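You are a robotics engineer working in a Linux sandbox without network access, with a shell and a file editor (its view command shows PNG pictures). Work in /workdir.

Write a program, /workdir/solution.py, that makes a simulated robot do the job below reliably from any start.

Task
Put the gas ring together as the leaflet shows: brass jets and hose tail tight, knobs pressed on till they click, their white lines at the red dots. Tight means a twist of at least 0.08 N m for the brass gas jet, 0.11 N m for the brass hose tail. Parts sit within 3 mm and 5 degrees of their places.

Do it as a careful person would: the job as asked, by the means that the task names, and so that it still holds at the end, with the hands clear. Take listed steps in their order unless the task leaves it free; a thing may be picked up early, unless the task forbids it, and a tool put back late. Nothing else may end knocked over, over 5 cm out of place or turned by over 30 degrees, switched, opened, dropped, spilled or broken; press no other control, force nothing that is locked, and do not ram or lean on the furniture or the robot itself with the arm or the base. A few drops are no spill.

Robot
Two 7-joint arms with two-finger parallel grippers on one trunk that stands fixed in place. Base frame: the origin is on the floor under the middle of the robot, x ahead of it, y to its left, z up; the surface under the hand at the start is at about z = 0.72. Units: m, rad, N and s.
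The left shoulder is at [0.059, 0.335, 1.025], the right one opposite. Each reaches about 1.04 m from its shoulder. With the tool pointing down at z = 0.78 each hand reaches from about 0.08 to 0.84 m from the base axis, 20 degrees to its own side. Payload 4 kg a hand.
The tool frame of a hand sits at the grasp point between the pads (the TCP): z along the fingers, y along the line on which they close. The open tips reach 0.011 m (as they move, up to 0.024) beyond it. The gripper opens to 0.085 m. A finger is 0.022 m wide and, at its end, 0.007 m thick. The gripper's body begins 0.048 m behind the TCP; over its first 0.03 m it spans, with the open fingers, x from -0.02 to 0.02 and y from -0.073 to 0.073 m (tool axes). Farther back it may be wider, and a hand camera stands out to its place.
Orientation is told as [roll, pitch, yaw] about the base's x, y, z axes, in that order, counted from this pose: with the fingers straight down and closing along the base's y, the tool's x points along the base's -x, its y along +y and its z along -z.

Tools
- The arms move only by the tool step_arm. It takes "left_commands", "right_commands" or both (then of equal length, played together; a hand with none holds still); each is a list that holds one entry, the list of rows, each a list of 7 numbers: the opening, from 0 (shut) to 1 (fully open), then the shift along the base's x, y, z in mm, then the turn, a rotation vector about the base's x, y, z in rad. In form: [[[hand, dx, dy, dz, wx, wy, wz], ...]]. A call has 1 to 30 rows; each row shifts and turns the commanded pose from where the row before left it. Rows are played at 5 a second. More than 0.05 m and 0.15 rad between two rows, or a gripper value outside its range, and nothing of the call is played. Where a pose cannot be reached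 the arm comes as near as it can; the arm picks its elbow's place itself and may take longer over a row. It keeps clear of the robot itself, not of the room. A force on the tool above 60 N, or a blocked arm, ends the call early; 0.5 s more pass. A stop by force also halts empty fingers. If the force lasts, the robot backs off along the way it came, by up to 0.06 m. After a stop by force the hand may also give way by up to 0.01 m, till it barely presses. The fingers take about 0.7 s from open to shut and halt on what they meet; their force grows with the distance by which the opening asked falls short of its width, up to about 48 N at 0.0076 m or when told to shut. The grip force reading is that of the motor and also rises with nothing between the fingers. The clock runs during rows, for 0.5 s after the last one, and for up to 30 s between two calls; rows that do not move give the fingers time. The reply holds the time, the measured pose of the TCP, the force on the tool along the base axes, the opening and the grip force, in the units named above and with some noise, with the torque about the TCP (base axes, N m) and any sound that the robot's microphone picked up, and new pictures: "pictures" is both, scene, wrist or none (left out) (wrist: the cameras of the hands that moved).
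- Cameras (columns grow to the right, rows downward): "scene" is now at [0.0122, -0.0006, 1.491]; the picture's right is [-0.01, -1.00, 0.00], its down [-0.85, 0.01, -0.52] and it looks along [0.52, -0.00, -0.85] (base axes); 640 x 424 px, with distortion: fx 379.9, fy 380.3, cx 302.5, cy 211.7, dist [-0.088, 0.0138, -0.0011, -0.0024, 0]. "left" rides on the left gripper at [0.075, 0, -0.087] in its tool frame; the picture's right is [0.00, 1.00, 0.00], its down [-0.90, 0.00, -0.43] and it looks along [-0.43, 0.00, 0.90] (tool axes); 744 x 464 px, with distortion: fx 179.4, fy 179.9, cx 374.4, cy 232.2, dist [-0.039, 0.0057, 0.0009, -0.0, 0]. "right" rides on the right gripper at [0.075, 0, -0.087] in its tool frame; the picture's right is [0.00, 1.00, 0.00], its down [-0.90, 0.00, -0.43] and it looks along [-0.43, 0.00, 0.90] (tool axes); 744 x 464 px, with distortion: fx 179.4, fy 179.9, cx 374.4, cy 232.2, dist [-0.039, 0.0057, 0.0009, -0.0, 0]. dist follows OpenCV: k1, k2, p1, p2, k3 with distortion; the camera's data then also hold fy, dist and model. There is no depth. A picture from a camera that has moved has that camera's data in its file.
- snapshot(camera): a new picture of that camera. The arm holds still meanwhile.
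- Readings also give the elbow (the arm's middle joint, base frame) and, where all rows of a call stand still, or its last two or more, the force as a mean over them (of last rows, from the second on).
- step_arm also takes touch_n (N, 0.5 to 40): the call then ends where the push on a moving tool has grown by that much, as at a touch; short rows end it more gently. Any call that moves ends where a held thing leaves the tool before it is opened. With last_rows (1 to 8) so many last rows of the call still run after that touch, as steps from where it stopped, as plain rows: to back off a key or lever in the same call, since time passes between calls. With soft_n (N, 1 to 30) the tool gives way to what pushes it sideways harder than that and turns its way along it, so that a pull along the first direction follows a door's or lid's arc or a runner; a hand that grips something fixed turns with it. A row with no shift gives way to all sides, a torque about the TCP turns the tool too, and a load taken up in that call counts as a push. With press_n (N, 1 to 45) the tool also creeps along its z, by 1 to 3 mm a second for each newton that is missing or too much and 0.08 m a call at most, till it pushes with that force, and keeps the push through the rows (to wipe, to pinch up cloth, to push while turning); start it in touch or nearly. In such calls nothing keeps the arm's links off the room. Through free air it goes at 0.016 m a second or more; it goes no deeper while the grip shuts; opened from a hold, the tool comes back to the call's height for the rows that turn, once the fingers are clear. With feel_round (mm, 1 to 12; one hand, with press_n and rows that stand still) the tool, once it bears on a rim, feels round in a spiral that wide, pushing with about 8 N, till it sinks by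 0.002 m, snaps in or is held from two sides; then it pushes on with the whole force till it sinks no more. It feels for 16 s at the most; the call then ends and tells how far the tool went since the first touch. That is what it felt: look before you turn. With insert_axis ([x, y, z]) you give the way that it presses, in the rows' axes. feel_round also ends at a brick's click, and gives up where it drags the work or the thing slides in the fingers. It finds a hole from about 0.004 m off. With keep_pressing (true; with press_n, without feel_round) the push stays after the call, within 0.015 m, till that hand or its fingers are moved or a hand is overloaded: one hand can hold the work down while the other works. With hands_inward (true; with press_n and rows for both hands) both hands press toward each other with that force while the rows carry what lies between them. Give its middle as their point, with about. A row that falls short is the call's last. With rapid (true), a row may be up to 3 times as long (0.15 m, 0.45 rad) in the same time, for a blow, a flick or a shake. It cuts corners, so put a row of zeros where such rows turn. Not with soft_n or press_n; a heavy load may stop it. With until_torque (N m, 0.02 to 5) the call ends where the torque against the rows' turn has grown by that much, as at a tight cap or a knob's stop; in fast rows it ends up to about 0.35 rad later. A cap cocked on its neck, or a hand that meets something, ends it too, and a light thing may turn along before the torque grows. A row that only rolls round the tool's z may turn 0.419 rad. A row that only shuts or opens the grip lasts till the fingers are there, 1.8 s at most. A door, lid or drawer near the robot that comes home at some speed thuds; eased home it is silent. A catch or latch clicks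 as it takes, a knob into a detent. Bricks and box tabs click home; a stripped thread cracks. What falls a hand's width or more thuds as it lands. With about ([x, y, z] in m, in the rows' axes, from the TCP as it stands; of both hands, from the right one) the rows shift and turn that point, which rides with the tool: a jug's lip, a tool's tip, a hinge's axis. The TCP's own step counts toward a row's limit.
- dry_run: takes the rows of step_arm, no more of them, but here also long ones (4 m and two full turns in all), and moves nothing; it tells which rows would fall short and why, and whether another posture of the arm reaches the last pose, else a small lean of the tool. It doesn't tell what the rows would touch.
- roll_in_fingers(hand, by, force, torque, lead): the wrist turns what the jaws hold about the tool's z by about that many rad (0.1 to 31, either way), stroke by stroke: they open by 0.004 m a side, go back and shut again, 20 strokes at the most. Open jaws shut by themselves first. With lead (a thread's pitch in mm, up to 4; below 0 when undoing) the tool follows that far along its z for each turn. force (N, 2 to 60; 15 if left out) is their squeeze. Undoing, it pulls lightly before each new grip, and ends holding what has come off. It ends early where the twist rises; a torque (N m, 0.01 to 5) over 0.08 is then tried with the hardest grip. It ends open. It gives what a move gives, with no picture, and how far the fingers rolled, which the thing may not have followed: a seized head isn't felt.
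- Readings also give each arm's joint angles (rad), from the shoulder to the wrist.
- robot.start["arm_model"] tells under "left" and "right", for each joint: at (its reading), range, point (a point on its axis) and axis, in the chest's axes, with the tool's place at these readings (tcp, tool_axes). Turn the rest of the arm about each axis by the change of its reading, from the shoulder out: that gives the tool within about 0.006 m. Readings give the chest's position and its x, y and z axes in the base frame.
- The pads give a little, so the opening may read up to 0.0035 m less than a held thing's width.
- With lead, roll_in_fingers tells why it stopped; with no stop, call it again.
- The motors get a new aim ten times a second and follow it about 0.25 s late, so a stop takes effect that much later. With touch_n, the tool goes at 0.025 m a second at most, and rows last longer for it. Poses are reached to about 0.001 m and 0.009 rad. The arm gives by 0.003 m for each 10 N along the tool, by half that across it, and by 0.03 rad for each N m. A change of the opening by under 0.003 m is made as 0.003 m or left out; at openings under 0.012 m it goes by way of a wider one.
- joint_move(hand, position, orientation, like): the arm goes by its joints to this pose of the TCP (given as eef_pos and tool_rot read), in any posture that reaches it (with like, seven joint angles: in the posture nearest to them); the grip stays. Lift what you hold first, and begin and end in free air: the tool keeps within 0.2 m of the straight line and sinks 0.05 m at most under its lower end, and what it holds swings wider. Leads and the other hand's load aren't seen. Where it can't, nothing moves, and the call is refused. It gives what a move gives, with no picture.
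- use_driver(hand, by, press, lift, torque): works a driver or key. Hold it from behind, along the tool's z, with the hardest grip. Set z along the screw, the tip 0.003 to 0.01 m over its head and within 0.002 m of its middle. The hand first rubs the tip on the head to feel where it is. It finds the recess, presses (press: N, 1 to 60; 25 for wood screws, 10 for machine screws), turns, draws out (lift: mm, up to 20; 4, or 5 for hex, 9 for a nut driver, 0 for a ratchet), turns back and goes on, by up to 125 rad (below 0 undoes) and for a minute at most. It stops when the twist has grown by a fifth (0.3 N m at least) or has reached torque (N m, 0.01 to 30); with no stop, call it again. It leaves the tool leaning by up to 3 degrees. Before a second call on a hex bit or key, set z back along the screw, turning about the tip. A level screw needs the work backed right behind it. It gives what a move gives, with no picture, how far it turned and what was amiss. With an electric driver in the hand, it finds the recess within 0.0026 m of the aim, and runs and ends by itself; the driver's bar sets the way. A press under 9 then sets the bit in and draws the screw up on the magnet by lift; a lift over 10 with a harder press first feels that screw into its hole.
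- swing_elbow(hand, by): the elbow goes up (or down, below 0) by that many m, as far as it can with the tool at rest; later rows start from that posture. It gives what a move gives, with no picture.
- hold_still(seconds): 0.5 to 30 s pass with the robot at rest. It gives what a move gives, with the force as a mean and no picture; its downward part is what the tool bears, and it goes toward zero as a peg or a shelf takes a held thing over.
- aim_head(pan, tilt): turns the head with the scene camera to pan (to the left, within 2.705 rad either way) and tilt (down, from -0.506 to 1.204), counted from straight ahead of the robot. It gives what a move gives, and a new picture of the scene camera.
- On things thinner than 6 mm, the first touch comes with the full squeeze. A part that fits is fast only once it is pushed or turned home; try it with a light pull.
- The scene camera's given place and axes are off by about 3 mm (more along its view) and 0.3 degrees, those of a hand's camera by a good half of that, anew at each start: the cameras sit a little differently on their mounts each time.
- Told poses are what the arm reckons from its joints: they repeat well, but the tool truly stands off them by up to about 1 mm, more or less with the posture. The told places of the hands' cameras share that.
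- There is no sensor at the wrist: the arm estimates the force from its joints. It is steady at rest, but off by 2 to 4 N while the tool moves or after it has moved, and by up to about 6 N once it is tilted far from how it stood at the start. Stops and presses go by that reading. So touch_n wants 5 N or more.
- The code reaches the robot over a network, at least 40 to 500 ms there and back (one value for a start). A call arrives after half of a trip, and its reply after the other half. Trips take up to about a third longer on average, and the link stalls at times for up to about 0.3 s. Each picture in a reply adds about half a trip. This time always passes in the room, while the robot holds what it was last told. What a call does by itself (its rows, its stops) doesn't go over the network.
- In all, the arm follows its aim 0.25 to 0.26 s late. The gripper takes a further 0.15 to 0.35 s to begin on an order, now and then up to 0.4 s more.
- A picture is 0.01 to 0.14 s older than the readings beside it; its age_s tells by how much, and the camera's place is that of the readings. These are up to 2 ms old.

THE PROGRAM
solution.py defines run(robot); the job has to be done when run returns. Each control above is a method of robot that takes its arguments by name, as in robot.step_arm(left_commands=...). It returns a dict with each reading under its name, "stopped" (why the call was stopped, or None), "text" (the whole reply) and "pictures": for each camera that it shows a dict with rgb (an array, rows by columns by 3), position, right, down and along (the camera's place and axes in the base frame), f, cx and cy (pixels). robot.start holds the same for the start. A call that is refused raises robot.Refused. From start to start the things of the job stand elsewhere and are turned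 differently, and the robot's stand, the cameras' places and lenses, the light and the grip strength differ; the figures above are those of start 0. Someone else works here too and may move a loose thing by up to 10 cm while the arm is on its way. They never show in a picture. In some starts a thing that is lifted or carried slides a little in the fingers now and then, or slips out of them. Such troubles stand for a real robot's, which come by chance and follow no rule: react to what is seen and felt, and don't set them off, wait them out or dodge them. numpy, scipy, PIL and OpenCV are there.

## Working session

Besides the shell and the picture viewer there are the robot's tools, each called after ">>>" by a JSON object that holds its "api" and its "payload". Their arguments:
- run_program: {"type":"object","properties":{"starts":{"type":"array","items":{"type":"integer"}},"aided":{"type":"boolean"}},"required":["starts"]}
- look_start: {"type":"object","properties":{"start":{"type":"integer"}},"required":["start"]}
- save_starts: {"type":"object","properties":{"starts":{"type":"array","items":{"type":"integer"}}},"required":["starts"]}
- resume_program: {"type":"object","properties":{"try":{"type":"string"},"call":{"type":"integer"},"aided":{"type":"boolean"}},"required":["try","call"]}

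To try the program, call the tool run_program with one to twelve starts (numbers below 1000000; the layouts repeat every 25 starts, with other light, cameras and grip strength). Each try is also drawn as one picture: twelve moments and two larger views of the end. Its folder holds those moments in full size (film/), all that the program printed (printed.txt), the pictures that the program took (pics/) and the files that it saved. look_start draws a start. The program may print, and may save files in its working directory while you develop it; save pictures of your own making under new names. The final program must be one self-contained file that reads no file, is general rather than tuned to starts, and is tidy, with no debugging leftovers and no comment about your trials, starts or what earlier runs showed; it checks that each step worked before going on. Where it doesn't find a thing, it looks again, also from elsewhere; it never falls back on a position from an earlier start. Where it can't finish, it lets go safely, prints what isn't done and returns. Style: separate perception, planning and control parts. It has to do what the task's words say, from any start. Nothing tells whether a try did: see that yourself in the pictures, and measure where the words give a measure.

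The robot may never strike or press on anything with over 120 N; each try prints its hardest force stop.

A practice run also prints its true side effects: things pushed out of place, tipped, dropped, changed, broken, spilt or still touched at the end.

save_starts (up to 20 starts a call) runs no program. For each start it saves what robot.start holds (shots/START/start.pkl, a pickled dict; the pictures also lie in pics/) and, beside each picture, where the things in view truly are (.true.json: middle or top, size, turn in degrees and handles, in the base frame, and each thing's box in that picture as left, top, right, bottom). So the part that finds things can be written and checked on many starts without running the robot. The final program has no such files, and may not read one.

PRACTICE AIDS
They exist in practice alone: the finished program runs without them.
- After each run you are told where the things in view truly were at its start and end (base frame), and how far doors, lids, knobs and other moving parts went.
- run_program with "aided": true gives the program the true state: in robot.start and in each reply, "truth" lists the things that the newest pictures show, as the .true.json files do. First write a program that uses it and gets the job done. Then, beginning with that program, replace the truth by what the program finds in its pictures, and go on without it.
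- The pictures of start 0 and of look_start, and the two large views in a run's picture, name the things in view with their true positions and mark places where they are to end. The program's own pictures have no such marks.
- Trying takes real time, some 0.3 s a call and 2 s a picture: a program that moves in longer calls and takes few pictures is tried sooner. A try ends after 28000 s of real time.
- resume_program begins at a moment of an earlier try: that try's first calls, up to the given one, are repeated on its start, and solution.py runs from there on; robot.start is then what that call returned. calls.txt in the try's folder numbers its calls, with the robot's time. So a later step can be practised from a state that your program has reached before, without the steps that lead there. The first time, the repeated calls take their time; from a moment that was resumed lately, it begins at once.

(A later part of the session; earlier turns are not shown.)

>>> {"api": "run_program", "payload": {"starts": [2], "aided": true}}

```text
start 2: the program ran to its end; ended at 177 s after 44 calls; force stops 0; side effects: none; picture: runs/005_start2/film.png
truly, at the start (base frame, m): burner drip ring middle [0.568, 0.418, 0.737], turned -90.0 degrees; burner throat middle [0.791, 0.281, 0.749], turned 66.0 degrees; large flame crown middle [0.675, -0.197, 0.736], turned -90.0 degrees; large burner cap middle [0.576, 0.289, 0.737], turned -3.0 degrees; round pan support middle [0.748, 0.427, 0.763], turned 64.0 degrees; burner drip ring middle [0.552, -0.37, 0.737], turned -93.0 degrees; burner throat middle [0.79, -0.193, 0.749], turned 0.0 degrees; small flame crown middle [0.675, 0.283, 0.736], turned -90.0 degrees; small burner cap middle [0.581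, -0.228, 0.737], turned -36.0 degrees; round pan support middle [0.723, -0.319, 0.763], turned -90.0 degrees; brass gas jet middle [0.516, 0.089, 0.739], turned 104.0 degrees; gas ring knob middle [0.52, 0.19, 0.74], turned -25.0 degrees; brass gas jet middle [0.539, -0.112, 0.739], turned -84.0 degrees; gas ring knob middle [0.53, -0.159, 0.74], turned -109.0 degrees; brass hose tail middle [0.543, 0.043, 0.748], turned -90.0 degrees; table gas ring middle [0.693, 0.043, 0.761], turned -90.0 degrees
truly, at the end (base frame, m): burner drip ring middle [0.568, 0.418, 0.737], turned -90.0 degrees; burner throat middle [0.791, 0.281, 0.749], turned 66.0 degrees; large flame crown middle [0.675, -0.197, 0.736], turned -90.0 degrees; large burner cap middle [0.576, 0.289, 0.737], turned -3.0 degrees; round pan support middle [0.748, 0.427, 0.763], turned 64.0 degrees; burner drip ring middle [0.552, -0.37, 0.737], turned -93.0 degrees; burner throat middle [0.79, -0.193, 0.749], turned 0.0 degrees; small flame crown middle [0.675, 0.283, 0.736], turned -90.0 degrees; small burner cap middle [0.581, -0.228, 0.737], turned -36.0 degrees; round pan support middle [0.723, -0.319, 0.763], turned -90.0 degrees; brass gas jet middle [0.717, 0.14, 0.795], turned 108.0 degrees; gas ring knob middle [0.52, 0.19, 0.74], turned -25.0 degrees; brass gas jet middle [0.539, -0.112, 0.739], turned -84.0 degrees; gas ring knob middle [0.53, -0.159, 0.74], turned -109.0 degrees; brass hose tail middle [0.56, -0.052, 0.748], turned -99.0 degrees; table gas ring middle [0.693, 0.043, 0.761], turned -90.0 degrees
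 -0.009, 1.052] F [0.7, 1.0, -1.0] T [-0.05, 0.15, -0.01] o 0.0278 0.1 J4/7 0.716 1.688 ['fingers rolled: 5.603', 'strokes: 4', 'stopped: the twist at the wrist rose to the torque asked for'] ['left_mean force', 'right_mean force', 'fingers rolled', 'strokes']
[{'name': 'brass gas jet', 'centre': [0.717, 0.14, 0.795], 'size': [0.019, 0.019, 0.018], 'yaw': 111.0, 'tilt': 0, 'foot_top_z': [0.786, 0.804]}, {'name': 'brass gas jet', 'centre': [0.539, -0.112, 0.739], 'size': [0.019, 0.019, 0.018], 'yaw': -84.0, 'tilt': 0, 'foot_top_z': [0.73, 0.748]}]
roll_in_fingers t 159.3 p [0.7176, 0.1404, 0.8134] r [-0.009, -0.009, 0.988] F [1.5, 0.5, -0.2] T [-0.01, 0.32, -0.05] o 0.0289 0.0 J4/7 0.719 1.747 ['fingers rolled: 0.035', 'strokes: 2', 'stopped: the twist at the wrist rose to the torque asked for'] ['left_mean force', 'right_mean force', 'fingers rolled', 'strokes']
[{'name': 'brass gas jet', 'centre': [0.717, 0.14, 0.795], 'size': [0.019, 0.019, 0.018], 'yaw': 108.0, 'tilt': 0, 'foot_top_z': [0.786, 0.804]}, {'name': 'brass gas jet', 'centre': [0.539, -0.112, 0.739], 'size': [0.019, 0.019, 0.018], 'yaw': -84.0, 'tilt': 0, 'foot_top_z': [0.73, 0.748]}]
roll_in_fingers t 171.9 p [0.7177, 0.1405, 0.8135] r [-0.009, -0.009, 0.941] F [1.3, 0.5, -0.8] T [0.07, 0.29, -0.01] o 0.0289 0.1 J4/7 0.719 1.792 ['fingers rolled: 0.035', 'strokes: 2', 'stopped: the twist at the wrist rose to the torque asked for'] ['left_mean force', 'right_mean force', 'fingers rolled', 'strokes']
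[{'name': 'brass gas jet', 'centre': [0.717, 0.14, 0.795], 'size': [0.019, 0.019, 0.018], 'yaw': 108.0, 'tilt': 0, 'foot_top_z': [0.786, 0.804]}, {'name': 'brass gas jet', 'centre': [0.539, -0.112, 0.739], 'size': [0.019, 0.019, 0.018], 'yaw': -84.0, 'tilt': 0, 'foot_top_z': [0.73, 0.748]}]
grip t 173.7 p [0.7176, 0.1405, 0.8135] r [-0.009, -0.009, 0.941] F [1.1, 0.5, -0.7] T [0.06, 0.27, -0.02] o 0.0396 0.0 J4/7 0.719 1.792 ["left joints allow a turn about the tool's z of: [1.396, -5.236]"] ['left_mean force', 'right_mean force', "left joints allow a turn about the tool's z of"]
go left [0.717 0.138 0.88 ] err [-0.2 -0.7 -0.9] [-0.002  0.004 -0.003] t 176.0 J [0.168, 1.129, -0.489, 0.569, 0.436, 1.504, 2.721]
[{'name': 'brass gas jet', 'centre': [0.717, 0.14, 0.795], 'size': [0.019, 0.019, 0.018], 'yaw': 108.0, 'tilt': 0, 'foot_top_z': [0.786, 0.804]}, {'name': 'brass gas jet', 'centre': [0.539, -0.112, 0.739], 'size': [0.019, 0.019, 0.018], 'yaw': -84.0, 'tilt': 0, 'foot_top_z': [0.73, 0.748]}]
```

```bash
cd /workdir; sed -e "s/\['left_mean force', 'right_mean force'.*//; s/'size': [^]]*\], //g; s/'name': //g; s/, {'brass gas jet', 'centre': \[0.539.*//" runs/005_start2/printed.txt | cut -c1-330 | head -52
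```

```text
go right [ 0.4 -0.4  1. ] err [-0.8  0.3 -0.3] [ 0.002 -0.004  0.   ] t 1.9 J [-1.129, 0.351, -1.199, 1.834, 0.349, 1.194, 2.96]
go left [0.516 0.089 0.82 ] err [-0.2 -0.3 -0.1] [0.002 0.004 0.004] t 4.2 J [0.084, 0.862, -0.709, 1.543, 0.635, 0.983, 2.154]
arr t 4.2 p [0.5158, 0.0887, 0.8199] r [0.002, 0.004, 0.004] F [1.3, -1.2, 0.2] T [0.18, 0.14, -0.07] o 0.0425 0.1 J4/7 1.543 2.154 ["left joints allow a turn about the tool's z of: [1.222, -6.283]"] ["left joints allow a turn about the tool's z of"]
hold_still t 5.5 p [0.5158, 0.0887, 0.8203] r [0.0, 0.004, 0.004] F [1.2, -0.9, 0.5] T [0.14, 0.13, -0.08] o 0.0425 0.1 J4/7 1.546 2.154 [] 
hold_still t 6.8 p [0.5158, 0.0887, 0.8203] r [0.0, 0.004, 0.004] F [1.3, -0.9, 0.4] T [0.15, 0.15, -0.08] o 0.0425 0.1 J4/7 1.546 2.154 [] 
zero t 7.8 p [0.5158, 0.0887, 0.8203] r [0.0, 0.004, 0.004] F [1.3, -0.9, 0.4] T [0.14, 0.16, -0.08] o 0.0425 0.1 J4/7 1.546 2.154 ["left joints allow a turn about the tool's z of: [1.222, -6.283]"] 
zero t 8.8 p [0.5158, 0.0887, 0.8203] r [0.0, 0.004, 0.004] F [1.4, -0.8, 0.5] T [0.14, 0.16, -0.08] o 0.0425 0.0 J4/7 1.546 2.154 ["left joints allow a turn about the tool's z of: [1.222, -6.283]"] 
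x+0.3 t 9.9 p [0.5158, 0.0887, 0.8203] r [0.0, 0.004, 0.004] F [1.4, -1.0, 0.5] T [0.17, 0.16, -0.09] o 0.0425 0.1 J4/7 1.546 2.154 ["left joints allow a turn about the tool's z of: [1.222, -6.283]"] ["left joints allow a turn about the tool's z of"]
x+0.3 t 11.0 p [0.5166, 0.089, 0.8203] r [0.0, 0.004, 0.004] F [0.6, -0.4, 0.0] T [0.1, 0.07, -0.08] o 0.0425 0.1 J4/7 1.543 2.155 ["left joints allow a turn about the tool's z of: [1.222, -6.283]"] ["left joints allow a turn about the tool's z of"]
x+0.3 t 12.0 p [0.5166, 0.0889, 0.8203] r [0.0, 0.004, 0.004] F [0.7, -0.5, -0.1] T [0.1, 0.07, -0.07] o 0.0425 0.0 J4/7 1.543 2.155 ["left joints allow a turn about the tool's z of: [1.222, -6.283]"] ["left joints allow a turn about the tool's z of"]
rz+.003 t 13.0 p [0.5166, 0.0889, 0.8203] r [0.0, 0.004, 0.004] F [0.7, -0.4, 0.0] T [0.11, 0.08, -0.07] o 0.0425 0.0 J4/7 1.543 2.155 ["left joints allow a turn about the tool's z of: [1.222, -6.283]"] ["left joints allow a turn about the tool's z of"]
rz+.003 t 14.1 p [0.5166, 0.0889, 0.8203] r [0.0, 0.004, 0.004] F [0.7, -0.5, -0.1] T [0.12, 0.08, -0.06] o 0.0425 0.1 J4/7 1.543 2.155 ["left joints allow a turn about the tool's z of: [1.222, -6.283]"] ["left joints allow a turn about the tool's z of"]
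rz+.003 t 15.1 p [0.5165, 0.0889, 0.8202] r [0.0, 0.004, 0.01] F [0.5, 0.2, -0.2] T [-0.01, 0.07, -0.07] o 0.0425 0.1 J4/7 1.543 2.149 ["left joints allow a turn about the tool's z of: [1.222, -6.283]"] ["left joints allow a turn about the tool's z of"]
go left [0.516 0.089 0.8  ] err [-0.1 -0.5  0.4] [-0.     0.004  0.002] t 16.1 J [0.093, 0.89, -0.689, 1.559, 0.658, 0.941, 2.138]
go left [0.516 0.089 0.8  ] err [-0.3 -0.1 -0.1] [ 0.002 -0.005  0.003] t 17.1 J [0.094, 0.885, -0.686, 1.569, 0.665, 0.929, 2.129]
go left [0.516 0.089 0.8  ] err [-0.2 -0.1  0. ] [ 0.002 -0.005 -0.007] t 18.2 J [0.094, 0.887, -0.688, 1.569, 0.667, 0.929, 2.136]
go left [0.516  0.089  0.7574] err [0.6 0.6 0.1] [0.001 0.004 0.004] t 20.5 J [0.113, 0.956, -0.646, 1.578, 0.707, 0.857, 2.105]
go left [0.516  0.089  0.7574] err [-0.5 -0.7 -0.3] [-0.     0.004  0.004] t 21.6 J [0.115, 0.956, -0.644, 1.58, 0.707, 0.855, 2.1]
grip t 23.7 p [0.5154, 0.0888, 0.7573] r [-0.005, 0.002, -0.004] F [-0.1, -0.9, -0.3] T [0.11, 0.02, 0.0] o 0.0185 42.0 J4/7 1.587 2.108 ["left joints allow a turn about the tool's z of: [1.222, -6.283]"] 
go left [0.516 0.089 0.85 ] err [ 0.7 -0.1  0.3] [-0.    -0.004 -0.004] t 25.7 J [0.068, 0.819, -0.74, 1.52, 0.609, 1.04, 2.182]
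up t 25.7 p [0.5167, 0.0889, 0.8503] r [0.0, -0.004, -0.004] F [0.6, -0.3, -0.8] T [0.08, 0.11, -0.08] o 0.0185 41.6 J4/7 1.52 2.182 ["left joints allow a turn about the tool's z of: [1.222, -6.283]"] ["left joints allow a turn about the tool's z of"]
[{'brass gas jet', 'centre': [0.517, 0.089, 0.831], 'yaw': 104.0, 'tilt': 0, 'foot_top_z': [0.822, 0.84]}
go left [0.717 0.138 0.84 ] err [-0.5 -0.1 -0.7] [ 0.002 -0.003  0.003] t 28.3 J [0.11, 1.182, -0.682, 0.658, 0.634, 1.429, 2.627]
go left [0.717  0.138  0.8244] err [ 0.1 -0.1 -0.9] [-0.     0.007  0.004] t 29.6 J [0.11, 1.204, -0.679, 0.654, 0.634, 1.417, 2.63]
go left [0.717  0.138  0.8244] err [0.1 0.4 0.8] [ 0.002 -0.003 -0.004] t 30.7 J [0.105, 1.194, -0.679, 0.675, 0.637, 1.401, 2.63]
[{'brass gas jet', 'centre': [0.718, 0.138, 0.807], 'yaw': 104.0, 'tilt': 0, 'foot_top_z': [0.798, 0.816]}
hold_still t 32.6 p [0.7171, 0.1383, 0.8252] r [0.0, -0.003, -0.004] F [1.7, -0.6, -0.9] T [0.07, 0.21, -0.08] o 0.0185 42.2 J4/7 0.675 2.63 [] 
STOP stopped in row 10 (left hand): the force on the tool changed by as much as was asked; the commanded pose now lies on the row's line, as far along as the tool got
touch t 35.5 p [0.7168, 0.1382, 0.8202] r [0.002, -0.002, -0.004] F [1.1, -0.2, 0.7] T [0.1, 0.17, -0.1] o 0.0185 40.9 J4/7 0.681 2.628 ["left joints allow a turn about the tool's z of: [0.524, -6.109]", "stopped in row 10 (left hand): the force on the tool changed by as much as was asked; the commanded pose now lies on the row'
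[{'brass gas jet', 'centre': [0.717, 0.138, 0.802], 'yaw': 104.0, 'tilt': 0, 'foot_top_z': [0.793, 0.811]}
STOP stopped in row 5 (left hand): it sank and bears again, or is held from two sides; the commanded pose is now the measured one
feel t 42.2 p [0.7164, 0.14, 0.8163] r [-0.002, 0.005, -0.005] F [1.9, 0.9, 0.0] T [-0.06, 0.29, -0.03] o 0.0185 41.6 J4/7 0.675 2.637 ["left joints allow a turn about the tool's z of: [0.524, -6.109]", 'the left tool went since the first touch: [-0.0003, 0.0018, -0.0039]', 'stopped in row 5 (left hand): it sank and bears again,
[{'brass gas jet', 'centre': [0.717, 0.14, 0.798], 'yaw': 105.0, 'tilt': 0, 'foot_top_z': [0.789, 0.807]}
roll_in_fingers t 74.1 p [0.7175, 0.1403, 0.8155] r [0.002, 0.0, -0.007] F [1.6, 0.5, 0.0] T [-0.1, 0.2, -0.06] o 0.0281 0.1 J4/7 0.682 2.686 ['fingers rolled: 6.283', 'strokes: 3'] 
[{'brass gas jet', 'centre': [0.717, 0.14, 0.797], 'yaw': 107.0, 'tilt': 0, 'foot_top_z': [0.788, 0.806]}
roll_in_fingers t 106.8 p [0.7182, 0.1399, 0.8143] r [0.003, -0.002, -0.009] F [0.5, 1.1, 0.1] T [-0.2, -0.01, 0.08] o 0.0281 0.2 J4/7 0.681 2.693 ['fingers rolled: 6.283', 'strokes: 3'] 
[{'brass gas jet', 'centre': [0.717, 0.14, 0.796], 'yaw': 108.0, 'tilt': 0, 'foot_top_z': [0.787, 0.805]}
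roll_in_fingers t 146.7 p [0.7176, 0.1405, 0.8133] r [-0.007, -0.009, 1.052] F [0.7, 1.0, -1.0] T [-0.05, 0.15, -0.01] o 0.0278 0.1 J4/7 0.716 1.688 ['fingers rolled: 5.603', 'strokes: 4', 'stopped: the twist at the wrist rose to the torque asked for'] 
[{'brass gas jet', 'centre': [0.717, 0.14, 0.795], 'yaw': 111.0, 'tilt': 0, 'foot_top_z': [0.786, 0.804]}
roll_in_fingers t 159.3 p [0.7176, 0.1404, 0.8134] r [-0.009, -0.009, 0.988] F [1.5, 0.5, -0.2] T [-0.01, 0.32, -0.05] o 0.0289 0.0 J4/7 0.719 1.747 ['fingers rolled: 0.035', 'strokes: 2', 'stopped: the twist at the wrist rose to the torque asked for'] 
[{'brass gas jet', 'centre': [0.717, 0.14, 0.795], 'yaw': 108.0, 'tilt': 0, 'foot_top_z': [0.786, 0.804]}
roll_in_fingers t 171.9 p [0.7177, 0.1405, 0.8135] r [-0.009, -0.009, 0.941] F [1.3, 0.5, -0.8] T [0.07, 0.29, -0.01] o 0.0289 0.1 J4/7 0.719 1.792 ['fingers rolled: 0.035', 'strokes: 2', 'stopped: the twist at the wrist rose to the torque asked for'] 
[{'brass gas jet', 'centre': [0.717, 0.14, 0.795], 'yaw': 108.0, 'tilt': 0, 'foot_top_z': [0.786, 0.804]}
grip t 173.7 p [0.7176, 0.1405, 0.8135] r [-0.009, -0.009, 0.941] F [1.1, 0.5, -0.7] T [0.06, 0.27, -0.02] o 0.0396 0.0 J4/7 0.719 1.792 ["left joints allow a turn about the tool's z of: [1.396, -5.236]"] 
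go left [0.717 0.138 0.88 ] err [-0.2 -0.7 -0.9] [-0.002  0.004 -0.003] t 176.0 J [0.168, 1.129, -0.489, 0.569, 0.436, 1.504, 2.721]
[{'brass gas jet', 'centre': [0.717, 0.14, 0.795], 'yaw': 108.0, 'tilt': 0, 'foot_top_z': [0.786, 0.804]}
```

```bash
cd /workdir
cat > dev/lib0.py <<'E'
import numpy as np, pickle, json
from scipy.spatial.transform import Rotation as Rot
R0=np.diag([-1.,1,-1]); rad=np.radians
def rot(v): return Rot.from_rotvec(v).as_matrix()
def Rz(a): return rot([0,0,a])
def Ry(a): return rot([0,a,0])
def Rx(a): return rot([a,0,0])
def tip(w): return .011+np.sqrt(.0575**2-(.037-(.085-w)/2)**2)-.044
class Arm:
    def __init__(s,robot,h):
        s.r=robot; s.h=h; s.take(robot.start); s.open=float(np.clip(robot.start[h+'_opening']/.085,0,1)) if robot.start[h+'_finger_force']<5 else 0; s.rebase()
    def rebase(s): s.cp=s.p.copy(); s.cR=s.R.copy()
    def take(s,d):
        s.d=d; s.p=np.array(d[s.h+'_eef_pos']); s.R=Rot.from_euler('xyz',d[s.h+'_tool_rot']).as_matrix()@R0
    def rows(s,rows,**kw):
        d=s.r.step_arm(**{s.h+'_commands':[[[float(x) for x in r] for r in rows]]},**kw); s.take(d)
        for r in rows: s.cp=s.cp+np.array(r[1:4])/1000; s.cR=rot(r[4:])@s.cR
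        if d['stopped'] or 'press_n' in kw or 'about' in kw: s.rebase()
        return d
    def go(s,p=None,R=None,o=None,step=0.04,**kw):
        if o is not None: s.open=o
        R=s.cR if R is None else R; p=s.cp if p is None else p
        dp=np.array(p)-s.cp; w=Rot.from_matrix(R@s.cR.T).as_rotvec()
        n=max(1,int(np.ceil(max(np.linalg.norm(dp)/step,np.linalg.norm(w)/0.14))))
        rows=[[s.open,*(dp*1000/n),*(w/n)]]*n
        while rows:
            d=s.rows(rows[:30],**kw); rows=rows[30:]
            if d['stopped']: break
        e=(s.p-p)*1000; er=Rot.from_matrix(s.R@R.T).as_rotvec()
        if np.abs(e).max()>1.5 or np.abs(er).max()>0.015 or d['stopped']: s.show(f'go err {e.round(1)} {er.round(3)}')
        return d
    def up(s,dz,**kw): return s.go(s.cp+[0,0,dz],**kw)
    def snap(s,name=None,near=None):
        d=s.r.snapshot(camera=s.h)
        if name:
            l=[t for t in d['truth'] if name in t['name']]; near=s.p if near is None else near
            if l:
                t=min(l,key=lambda t:np.linalg.norm(np.array(t['centre'])-near)); print('   ',t['name'],t['centre'],'yaw',t['yaw'],'tilt',t['tilt'],t['foot_top_z']); return t
            print('    not seen',name)
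    def show(s,tag,d=None):
        d=d or s.d; h=s.h
        extra=[l[:130] for l in d['text'].split('\n') if not any(l.startswith(k) for k in ('clock','left_','right_','chest','head','left joints allow','right joints allow'))]
        print(tag,'t',d.get('clock'),'p',d[h+'_eef_pos'],'r',d[h+'_tool_rot'],'F',d[h+'_contact_force'],'T',d[h+'_torque'],'o',d[h+'_opening'],d[h+'_finger_force'],'J4/7',d[h+'_joint angles'][3],d[h+'_joint angles'][6],extra or '')
    def grip(s,w):
        s.open=float(np.clip(w/0.085,0,1)); d=s.rows([[s.open,0,0,0,0,0,0]])
        if d[s.h+'_finger_force']>3: print('   grip',d[s.h+'_opening'],d[s.h+'_finger_force'])
        return d
    def call(s,name,**kw):
        d=getattr(s.r,name)(**kw); s.take(d); s.show(name)
        if name!='hold_still': s.rebase()
        return d
    def pick(s,name,c,ztip,w,R=R0,sq=0.02,zs=0.86):
        s.go([c[0],c[1],zs],R,o=min(1,(w+0.016)/.085)); t=s.snap(name,c); c=t['centre']
        s.go([c[0],c[1],zs],R); s.go([c[0],c[1],ztip+tip(w)],R,step=0.02); s.grip(max(0,w-sq)); s.snap(name); s.go([c[0],c[1],zs],R); return s.snap(name)
E
cat dev/lib0.py > solution.py; cat >> solution.py <<'E'
def run(robot):
    L=Arm(robot,'left'); Rr=Arm(robot,'right')
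    Rr.go([0.4,-0.40,1.0],R0)
    B=np.array([0.717,0.140,0])
    L.pick('jet',[0.516,0.089,0.74],0.733,0.019)
    L.go(B+[0,0,0.85]); L.go(B+[0,0,0.799+tip(0.019)],step=0.01); L.snap('jet')
    for i in range(9):
        L.rows([[0,0,0,-1,0,0,0]]); print(L.p,L.d['left_contact_force'])
    L.snap('jet')
    L.call('roll_in_fingers',hand='left',by=16.5,force=15,torque=0.12,lead=1.0); L.snap('jet')
    L.open=0.35; L.go(R=Rz(rad(170))@R0); L.grip(0)
    for i in range(24):
        L.rows([[0,0,0,-0.016,0,0,-0.1]]); print(L.d['left_tool_rot'][2],L.d['left_torque'][2],L.d['left_contact_force'],[l for l in L.d['text'].split('\n') if 'sound' in l or 'crack' in l])
        if i%3==2: L.snap('jet')
    L.grip(0.04); L.up(0.05); L.snap('jet')
    # knob, 20 deg off
    L.go([0.6,0.15,0.86],R0)
    L.pick('knob',[0.52,0.19,0.74],0.735,0.033,Rz(rad(65))@R0)
    S=np.array([0.619,0.091,0])
    L.go(S+[0,0,0.85],Rz(rad(20))@R0); L.go(S+[0,0,0.792+tip(0.033)],step=0.01); L.snap('knob')
    for i in range(18):
        L.rows([[0,0,0,-1,0,0,0]]); print(L.cp[2].round(4),L.p,L.d['left_contact_force'],[l for l in L.d['text'].split('\n') if 'sound' in l or 'click' in l])
        if L.d['left_contact_force'][2]>25: break
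    L.snap('knob')
    for i in range(10):
        L.rows([[0,0,0,0,0,0,-rad(2)]]); print(L.d['left_tool_rot'][2],L.d['left_torque'][2],L.p,L.d['left_contact_force'],[l for l in L.d['text'].split('\n') if 'sound' in l or 'click' in l])
    L.snap('knob')
    for i in range(25):
        L.rows([[0,0,0,-1,0,0,0]]); print(L.cp[2].round(4),L.p,L.d['left_contact_force'],[l for l in L.d['text'].split('\n') if 'sound' in l or 'click' in l])
        if L.d['left_contact_force'][2]>45: break
    L.snap('knob'); L.show('end')
    L.up(0.012); L.grip(0.05); L.up(0.05); L.snap('knob')
E
```

```text
(no output)
```

>>> {"api": "run_program", "payload": {"starts": [2], "aided": true}}

```text
start 2: the program ran to its end; ended at 204 s after 125 calls; force stops 1, the hardest at 80 N; side effects: none; picture: runs/006_start2/film.png
truly, at the start (base frame, m): burner drip ring middle [0.568, 0.418, 0.737], turned -90.0 degrees; burner throat middle [0.791, 0.281, 0.749], turned 66.0 degrees; large flame crown middle [0.675, -0.197, 0.736], turned -90.0 degrees; large burner cap middle [0.576, 0.289, 0.737], turned -3.0 degrees; round pan support middle [0.748, 0.427, 0.763], turned 64.0 degrees; burner drip ring middle [0.552, -0.37, 0.737], turned -93.0 degrees; burner throat middle [0.79, -0.193, 0.749], turned 0.0 degrees; small flame crown middle [0.675, 0.283, 0.736], turned -90.0 degrees; small burner cap middle [0.581, -0.228, 0.737], turned -36.0 degrees; round pan support middle [0.723, -0.319, 0.763], turned -90.0 degrees; brass gas jet middle [0.516, 0.089, 0.739], turned 104.0 degrees; gas ring knob middle [0.52, 0.19, 0.74], turned -25.0 degrees; brass gas jet middle [0.539, -0.112, 0.739], turned -84.0 degrees; gas ring knob middle [0.53, -0.159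, 0.74], turned -109.0 degrees; brass hose tail middle [0.543, 0.043, 0.748], turned -90.0 degrees; table gas ring middle [0.693, 0.043, 0.761], turned -90.0 degrees
truly, at the end (base frame, m): burner drip ring middle [0.568, 0.418, 0.737], turned -90.0 degrees; burner throat middle [0.791, 0.281, 0.749], turned 66.0 degrees; large flame crown middle [0.675, -0.197, 0.736], turned -90.0 degrees; large burner cap middle [0.576, 0.289, 0.737], turned -3.0 degrees; round pan support middle [0.748, 0.427, 0.763], turned 64.0 degrees; burner drip ring middle [0.552, -0.37, 0.737], turned -93.0 degrees; burner throat middle [0.79, -0.193, 0.749], turned 0.0 degrees; small flame crown middle [0.675, 0.283, 0.736], turned -90.0 degrees; small burner cap middle [0.581, -0.228, 0.737], turned -36.0 degrees; round pan support middle [0.723, -0.319, 0.763], turned -90.0 degrees; brass gas jet middle [0.712, 0.143, 0.796], turned -89.0 degrees; gas ring knob middle [0.52, 0.19, 0.74], turned -25.0 degrees; brass gas jet middle [0.539, -0.112, 0.739], turned -84.0 degrees; gas ring knob middle [0.53, -0.159, 0.74], turned -109.0 degrees; brass hose tail middle [0.543, 0.043, 0.748], turned -90.0 degrees; table gas ring middle [0.69, 0.046, 0.761], turned -89.0 degrees
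04 [0.6196 0.0924 0.809 ] [-1.7, 3.4, 17.9] []
0.7994 [0.6196 0.0924 0.809 ] [-2.0, 3.7, 19.3] []
0.7984 [0.6196 0.0924 0.809 ] [-2.4, 4.1, 20.8] []
0.7974 [0.6196 0.0924 0.809 ] [-2.7, 4.2, 22.3] []
    gas ring knob [0.52, 0.19, 0.74] yaw -25.0 tilt 0 [0.73, 0.75]
0.321 0.02 [0.6198 0.0921 0.809 ] [-2.0, 4.1, 22.5] []
0.283 0.03 [0.6201 0.0917 0.809 ] [-0.9, 2.8, 21.8] []
0.246 0.04 [0.6203 0.0914 0.809 ] [-2.3, 2.6, 21.8] []
0.213 -0.01 [0.6202 0.0912 0.809 ] [0.4, 1.5, 21.1] []
0.178 0.02 [0.6201 0.0911 0.8091] [-0.4, 1.1, 20.3] []
0.141 0.06 [0.6203 0.0908 0.809 ] [0.2, 0.8, 20.4] []
0.108 -0.03 [0.6204 0.0903 0.809 ] [-0.6, 0.3, 19.1] []
0.075 -0.03 [0.6203 0.0901 0.8091] [-0.7, -0.3, 21.0] []
0.038 -0.04 [0.6202 0.0899 0.8091] [-0.4, -1.8, 20.9] []
0.002 0.0 [0.6203 0.0897 0.8091] [0.2, -1.2, 21.2] []
    gas ring knob [0.52, 0.19, 0.74] yaw -25.0 tilt 0 [0.73, 0.75]
0.7964 [0.6204 0.0897 0.8091] [-1.7, -0.7, 22.7] []
0.7954 [0.6204 0.0897 0.809 ] [-2.3, -0.3, 24.3] []
0.7944 [0.6204 0.0897 0.809 ] [-2.6, -0.2, 25.8] []
0.7934 [0.6204 0.0897 0.809 ] [-3.0, 0.1, 27.3] []
0.7924 [0.6204 0.0897 0.8091] [-1.4, -0.1, 28.4] []
0.7914 [0.6204 0.0897 0.809 ] [-3.5, 0.6, 30.2] []
0.7904 [0.6204 0.0897 0.8091] [-2.1, 0.4, 31.4] []
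0.7894 [0.6204 0.0897 0.809 ] [-4.3, 1.2, 33.3] []
0.7884 [0.6204 0.0897 0.8091] [-2.7, 1.0, 34.4] []
0.7874 [0.6204 0.0897 0.809 ] [-5.0, 1.7, 36.3] []
0.7864 [0.6204 0.0897 0.8091] [-3.5, 1.4, 37.5] []
0.7854 [0.6204 0.0897 0.8091] [-3.8, 1.6, 38.7] []
0.7844 [0.6204 0.0897 0.8091] [-3.9, 1.8, 40.3] []
0.7834 [0.6204 0.0897 0.8091] [-4.4, 2.0, 41.8] []
0.7824 [0.6204 0.0897 0.8091] [-4.8, 2.3, 43.2] []
0.7814 [0.6204 0.0897 0.8091] [-5.3, 2.6, 44.8] []
0.7804 [0.6204 0.0897 0.8091] [-5.7, 2.8, 46.3] []
    gas ring knob [0.52, 0.19, 0.74] yaw -25.0 tilt 0 [0.73, 0.75]
end t 197.7 p [0.6204, 0.0897, 0.8091] r [-0.003, -0.012, 0.0] F [-5.7, 2.8, 46.3] T [0.24, 0.75, -0.04] o 0.0 33.5 J4/7 1.152 2.047 ['stops so far: 1, the hardest at 80 N']
go err [ 1.8  3.8 10.4] [-0.    -0.007 -0.   ] t 199.7 p [0.6208, 0.0948, 0.8028] r [0.0, -0.007, 0.0] F [-0.8, 6.5, 21.8] T [0.0, 0.43, -0.08] o 0.017 10.1 J4/7 1.155 2.051 ['stops so far: 1, the hardest at 80 N']
go err [ 0.8  1.1 -2.8] [-0.002 -0.007 -0.   ] t 203.4 p [0.6198, 0.0921, 0.8396] r [-0.002, -0.007, 0.0] F [1.1, 0.5, -0.9] T [-0.07, 0.18, -0.01] o 0.0503 0.1 J4/7 1.127 2.063 ['stops so far: 1, the hardest at 80 N']
    gas ring knob [0.52, 0.19, 0.74] yaw -25.0 tilt 0 [0.73, 0.75]
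```

```bash
cd /workdir; cut -c1-300 runs/006_start2/printed.txt | head -72
```

```text
    brass gas jet [0.516, 0.089, 0.739] yaw 104.0 tilt 0 [0.73, 0.748]
   grip 0.0185 41.6
    brass gas jet [0.516, 0.09, 0.739] yaw 104.0 tilt 0 [0.73, 0.748]
    brass gas jet [0.516, 0.09, 0.842] yaw 104.0 tilt 0 [0.833, 0.851]
    brass gas jet [0.716, 0.14, 0.805] yaw 104.0 tilt 0 [0.796, 0.814]
[0.7166 0.1404 0.8225] [0.8, 1.4, -0.6]
[0.7163 0.1405 0.8213] [0.8, 2.1, -0.9]
[0.7164 0.1404 0.8202] [0.6, 1.5, -0.6]
[0.7166 0.1403 0.819 ] [1.2, 1.3, -0.8]
[0.7176 0.1402 0.8178] [1.7, 1.0, -0.9]
[0.7175 0.1402 0.8178] [1.8, 1.0, -0.8]
[0.7173 0.1403 0.8165] [1.3, 0.8, 0.1]
[0.7173 0.1403 0.8165] [0.9, 1.1, 2.1]
[0.7173 0.1403 0.8165] [0.6, 1.2, 3.9]
    brass gas jet [0.717, 0.14, 0.798] yaw 105.0 tilt 0 [0.789, 0.807]
roll_in_fingers t 97.0 p [0.7172, 0.1401, 0.8145] r [0.004, -0.002, -0.18] F [0.5, -0.5, -0.3] T [0.18, 0.02, -0.17] o 0.0285 0.1 J4/7 0.693 2.848 ['fingers rolled: 15.882', 'strokes: 6']
    brass gas jet [0.717, 0.14, 0.796] yaw -82.0 tilt 0 [0.787, 0.805]
go err [-0.4  0.5 -0.4] [-0.005 -0.004  2.705] t 100.0 p [0.7168, 0.1406, 0.8141] r [0.004, -0.002, -0.611] F [1.0, 0.8, 0.0] T [-0.07, 0.1, -0.02] o 0.0281 0.1 J4/7 0.686 3.06 ['left hand out of reach, approached as far as the arm can: row 4 (row 4: joint 7 at its end (1 is at the shoulder); short 
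   grip 0.0189 42.0
-0.619 0.01 [2.1, -2.1, 0.2] []
-0.626 -0.02 [4.8, -2.4, -0.2] []
-0.626 -0.03 [4.6, -2.4, -0.2] []
    brass gas jet [0.717, 0.14, 0.796] yaw -84.0 tilt 0 [0.787, 0.805]
-0.635 -0.04 [7.3, -3.2, 0.0] []
-0.635 -0.06 [7.5, -2.9, -0.1] []
-0.644 -0.07 [8.2, -4.3, -0.4] []
    brass gas jet [0.717, 0.14, 0.796] yaw -85.0 tilt 0 [0.787, 0.805]
-0.644 -0.05 [11.0, -4.6, -0.5] []
-0.651 -0.06 [11.2, -4.5, -0.3] []
-0.652 -0.06 [11.8, -5.7, -0.2] []
    brass gas jet [0.717, 0.14, 0.796] yaw -85.0 tilt 0 [0.787, 0.805]
-0.662 -0.03 [11.5, -6.2, -0.1] []
-0.662 -0.05 [9.8, -5.6, 0.7] []
-0.662 -0.02 [11.8, -5.8, 0.9] []
    brass gas jet [0.715, 0.141, 0.796] yaw -86.0 tilt 0 [0.787, 0.805]
-0.663 -0.01 [11.7, -7.2, 1.1] []
-0.674 0.03 [11.8, -7.2, 1.4] []
-0.676 0.04 [12.3, -8.6, 1.3] []
    brass gas jet [0.715, 0.141, 0.796] yaw -87.0 tilt 0 [0.787, 0.805]
-0.676 0.03 [12.1, -8.3, 1.2] []
-0.677 0.0 [10.7, -8.8, 1.7] []
-0.682 0.0 [10.9, -8.9, 1.3] []
    brass gas jet [0.713, 0.142, 0.796] yaw -87.0 tilt 0 [0.787, 0.805]
-0.686 -0.02 [10.6, -10.0, 1.9] []
-0.686 -0.01 [10.3, -9.9, 1.8] []
-0.693 -0.01 [10.6, -10.0, 1.4] []
    brass gas jet [0.713, 0.142, 0.796] yaw -88.0 tilt 0 [0.787, 0.805]
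-0.693 -0.04 [10.4, -10.6, 1.4] []
-0.7 0.01 [10.5, -10.9, 1.6] []
-0.7 -0.02 [10.7, -10.7, 1.5] []
    brass gas jet [0.712, 0.143, 0.796] yaw -89.0 tilt 0 [0.787, 0.805]
go err [ -7.    9.3 -43.4] [ 0.018 -0.036 -1.251] t 132.9 p [0.7102, 0.1494, 0.8207] r [0.019, -0.033, -0.684] F [0.6, 0.1, -0.4] T [0.04, 0.06, -0.07] o 0.0396 0.1 J4/7 0.822 3.06 ['left hand out of reach, approached as far as the arm can: row 1 (row 1: joint 7 at its end (1 is at the shoulder); sh
    brass gas jet [0.712, 0.143, 0.796] yaw -89.0 tilt 0 [0.787, 0.805]
go err [101.    1.2 -39.7] [ 0.007 -0.039 -0.719] t 134.4 p [0.701, 0.1512, 0.8203] r [0.02, -0.033, -0.719] F [1.2, 0.0, 1.0] T [-0.02, 0.13, 0.06] o 0.0396 0.0 J4/7 0.885 3.056 ['left hand out of reach, approached as far as the arm can: row 1 (row 1: joint 7 at its end (1 is at the shoulder); shor
go err [101.3   1.5 -39. ] [ 0.04  -0.013 -0.715] t 137.0 p [0.6213, 0.1915, 0.821] r [0.019, -0.037, 0.419] F [1.0, 0.0, -1.3] T [0.04, -0.02, -0.05] o 0.0488 0.0 J4/7 1.3 1.679 
    gas ring knob [0.52, 0.19, 0.74] yaw -25.0 tilt 0 [0.73, 0.75]
go err [101.3   1.  -39.2] [ 0.039 -0.009 -0.718] t 138.6 p [0.6213, 0.191, 0.8208] r [0.021, -0.033, 0.416] F [0.9, -0.3, -1.3] T [0.07, -0.06, -0.05] o 0.0488 0.0 J4/7 1.297 1.684 
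go err [103.7  -3.1  34.8] [ 0.04  -0.014 -0.722] t 140.5 p [0.6237, 0.1869, 0.7932] r [0.019, -0.037, 0.412] F [-1.0, -0.8, 3.7] T [-0.1, 0.22, -0.07] o 0.0488 0.5 J4/7 1.307 1.681 ['stops so far: 1, the hardest at 80 N', 'stopped in row 6 (left hand): the force on the tool passed its limit at 80 N
    gas ring knob [0.52, 0.19, 0.74] yaw -25.0 tilt 0 [0.73, 0.75]
go err [ 0.7  1.8 -2.7] [ 0.001 -0.006  0.001] t 145.0 p [0.5207, 0.1918, 0.8573] r [-0.005, -0.003, 1.135] F [0.2, -0.6, -0.6] T [0.16, -0.11, 0.0] o 0.0129 0.0 J4/7 1.642 0.703 ['stops so far: 1, the hardest at 80 N']
    gas ring knob [0.52, 0.19, 0.74] yaw -25.0 tilt 0 [0.73, 0.75]
go err [ 0.3  2.4 -3. ] [-0.001 -0.004 -0.   ] t 147.7 p [0.6193, 0.0934, 0.847] r [-0.002, -0.003, 0.349] F [1.3, 1.4, -0.8] T [-0.21, 0.19, 0.06] o 0.0129 0.0 J4/7 1.119 1.716 ['stops so far: 1, the hardest at 80 N']
go err [ 0.9  1.6 -3.1] [-0.003 -0.004  0.002] t 149.3 p [0.6199, 0.0926, 0.8123] r [-0.004, -0.003, 0.351] F [2.9, 0.4, -1.5] T [-0.03, 0.38, 0.02] o 0.0129 0.1 J4/7 1.148 1.702 ['stops so far: 1, the hardest at 80 N']
    gas ring knob [0.52, 0.19, 0.74] yaw -25.0 tilt 0 [0.73, 0.75]
0.8144 [0.6196 0.0927 0.8115] [3.0, 0.1, -1.4] []
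0.8134 [0.6198 0.0926 0.8107] [3.2, -0.2, -1.3] []
0.8124 [0.6196 0.0927 0.8096] [2.8, 0.7, -0.4] []
0.8114 [0.6196 0.0924 0.809 ] [2.5, 0.6, 0.8] []
0.8104 [0.6196 0.0924 0.809 ] [2.2, 0.9, 2.5] []
0.8094 [0.6196 0.0924 0.809 ] [1.8, 1.2, 4.1] []
0.8084 [0.6196 0.0924 0.809 ] [1.6, 1.5, 5.7] []
0.8074 [0.6196 0.0924 0.809 ] [1.1, 1.8, 7.2] []
```

View /workdir/runs/006_start2/film.png

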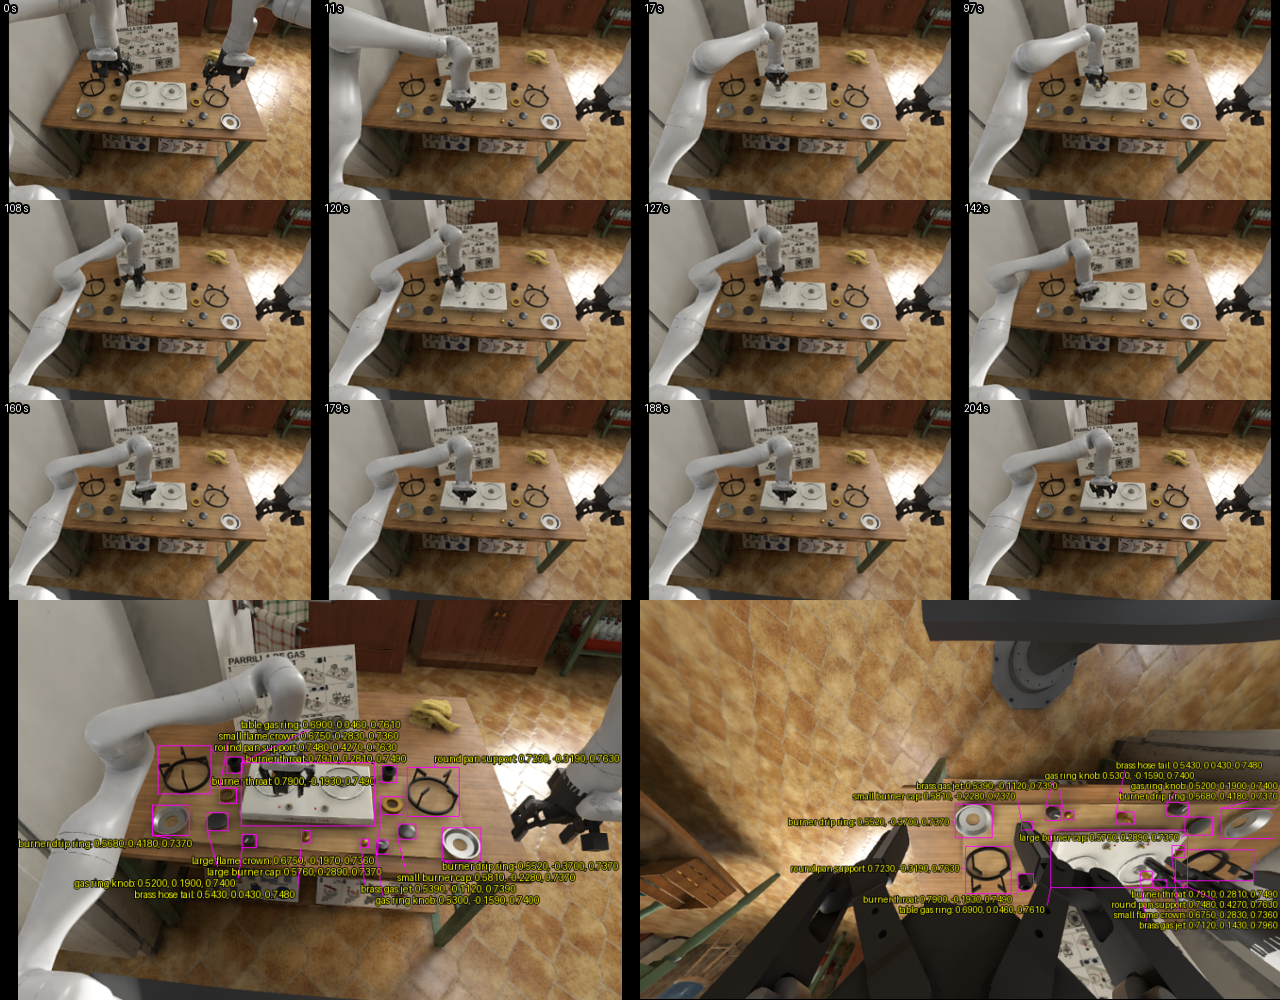

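```bash
cd /workdir
python3 - <<'E'
import re
s=open('/workdir/dev/lib0.py').read()
s=s.replace("class Arm:",'''def unit(v): return v/np.linalg.norm(v)
def wrist(h,p,R,swivel=0.6):
    sg=1 if h=='left' else -1
    S=np.array([.06,.33*sg,1.025]); z=R[:,2]; W=np.array(p)-.3095*z; d=np.linalg.norm(W-S); u=(W-S)/d
    a=min((.4208**2-.3143**2+d*d)/(2*d),.4208); r=np.sqrt(.4208**2-a*a)
    up=unit(np.array([0,0,1.])-u*u[2]); out=sg*np.cross(up,u)
    f=unit(W-(S+a*u+r*(np.cos(swivel)*up+np.sin(swivel)*out)))
    n=unit(np.cross(f,z)); y=-R[:,1]
    return d,np.arccos(f@z),np.arctan2(np.cross(n,y)@z,n@y)
def pose(yaw,tilt=0,roll=0): return Rz(rad(yaw))@Ry(rad(tilt))@Rx(rad(roll))@R0
class Arm:''')
s=s.replace("if d['stopped'] or 'press_n'","if d['stopped'] or 'out of reach' in d['text'] or 'press_n'")
a=s.index("        dp=np.array(p)-s.cp; w="); b=s.index("        while rows:")
s=s[:a]+'''        dp=np.array(p)-s.cp; ax=np.cross(s.cR[:,2],R[:,2]); sw=ax/max(np.linalg.norm(ax),1e-9)*np.arctan2(np.linalg.norm(ax),s.cR[:,2]@R[:,2])
        M=(rot(sw)@s.cR).T@R; ph=np.arctan2(M[1,0],M[0,0]); want=wrist(s.h,p,R)[2]-s.d[s.h+'_joint angles'][6]*(1 if s.h=='left' else -1)
        ph+=2*np.pi*np.round((want-ph)/2/np.pi)
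        n=max(1,int(np.ceil(max(np.linalg.norm(dp)/step,np.hypot(np.linalg.norm(sw),ph)/turn))))
        Rs=[rot(sw*k/n)@s.cR@Rz(ph*k/n) for k in range(n+1)]
        rows=[[s.open,*(dp*1000/n),*Rot.from_matrix(Rs[k+1]@Rs[k].T).as_rotvec()] for k in range(n)]
'''+s[b:]
s=s.replace("step=0.04,**kw","step=0.04,turn=0.14,**kw").replace("            if d['stopped']: break","            if d['stopped'] or 'out of reach' in d['text']: break")
s=s.replace("        return d\n    def up(","        if np.abs(e).max()>15 and not kw and step>0.005: raise RuntimeError('lost')\n        return d\n    def up(")
s+='''    def snd(s): return [l for l in s.d['text'].split('\\n') if not any(l.startswith(k) for k in ('clock','left_','right_','chest','head','left joints allow','right joints allow','stops so'))] or ''
'''
open('/workdir/dev/lib0.py','w').write(s)
E
python3 -c "
import sys; sys.path.insert(0,'dev')
from lib0 import *
print(wrist('left',[.506,.1972,.99],R0),'2.447 1.306'); print(wrist('right',[.4975,-.219,.99],R0),'2.459'); print(wrist('left',[.717,.138,.84],R0),'2.627 1.429');print(wrist('left',[.52,.19,.857],pose(65)),'.703'); print(wrist('left',[.9501,.183,.8658],pose(0,-55)),'1.829 .29')"
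cat dev/lib0.py > solution.py; cat >> solution.py <<'E'
def run(robot):
    L=Arm(robot,'left'); Rr=Arm(robot,'right')
    Rr.go([0.4,-0.40,1.0],R0)
    B=np.array([0.717,0.140,0])
    L.pick('jet',[0.516,0.089,0.74],0.733,0.019)
    L.go(B+[0,0,0.85]); L.go(B+[0,0,0.799+tip(0.019)],step=0.01); L.up(-0.009,step=0.001); L.snap('jet')
    L.call('roll_in_fingers',hand='left',by=17,force=15,torque=0.12,lead=1.0); L.snap('jet')
    L.open=0.35; L.go(R=pose(250)); L.grip(0)
    out=[]
    for i in range(50):
        L.rows([[0,0,0,-0.008,0,0,-0.05 if i>8 else -0.25 if 0 else -0.14]]); print(L.d['left_tool_rot'][2],L.d['left_torque'][2],L.snd(),end=' | ')
        if i%4==3: L.snap('jet')
    L.grip(0.04); L.up(0.05); L.snap('jet')
    L.go([0.6,0.15,0.86],R0)
    L.pick('knob',[0.52,0.19,0.74],0.735,0.033,pose(65))
    S=np.array([0.619,0.091,0])
    L.go(S+[0,0,0.85],pose(20)); L.go(S+[0,0,0.792+tip(0.033)],step=0.01); L.snap('knob')
    for i in range(14):
        L.rows([[0,0,0,-2,0,0,0]]); print(L.cp[2].round(4),L.p,L.d['left_contact_force'],L.snd())
        if L.d['left_contact_force'][2]>20: break
    L.snap('knob')
    for i in range(10):
        L.rows([[0,0,0,0,0,0,-rad(2)]]); print(L.d['left_tool_rot'][2],L.d['left_torque'][2],L.p,L.d['left_contact_force'],L.snd())
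    L.snap('knob')
    for i in range(12):
        L.rows([[0,0,0,-2,0,0,0]]); print(L.cp[2].round(4),L.p,L.d['left_contact_force'],L.snd())
        if L.d['left_contact_force'][2]>45: break
    L.snap('knob'); L.show('end')
    L.go([L.cp[0],L.cp[1],L.p[2]],step=0.005); L.grip(0.05); L.up(0.05); L.snap('knob')
E
```

```text
(np.float64(0.5402796405566289), np.float64(1.3355490781385866), np.float64(2.383862374353068)) 2.447 1.306
(np.float64(0.5282778624928364), np.float64(1.3207212975881981), np.float64(-2.410422246539981)) 2.459
(np.float64(0.6957106079398244), np.float64(1.4333333624389175), np.float64(2.642895403249606)) 2.627 1.429
(np.float64(0.5012207597456435), np.float64(1.0392331197059017), np.float64(1.132270018647631)) .703
(np.float64(0.6535817979138367), np.float64(0.5185351262492021), np.float64(1.7850034669142814)) 1.829 .29
```

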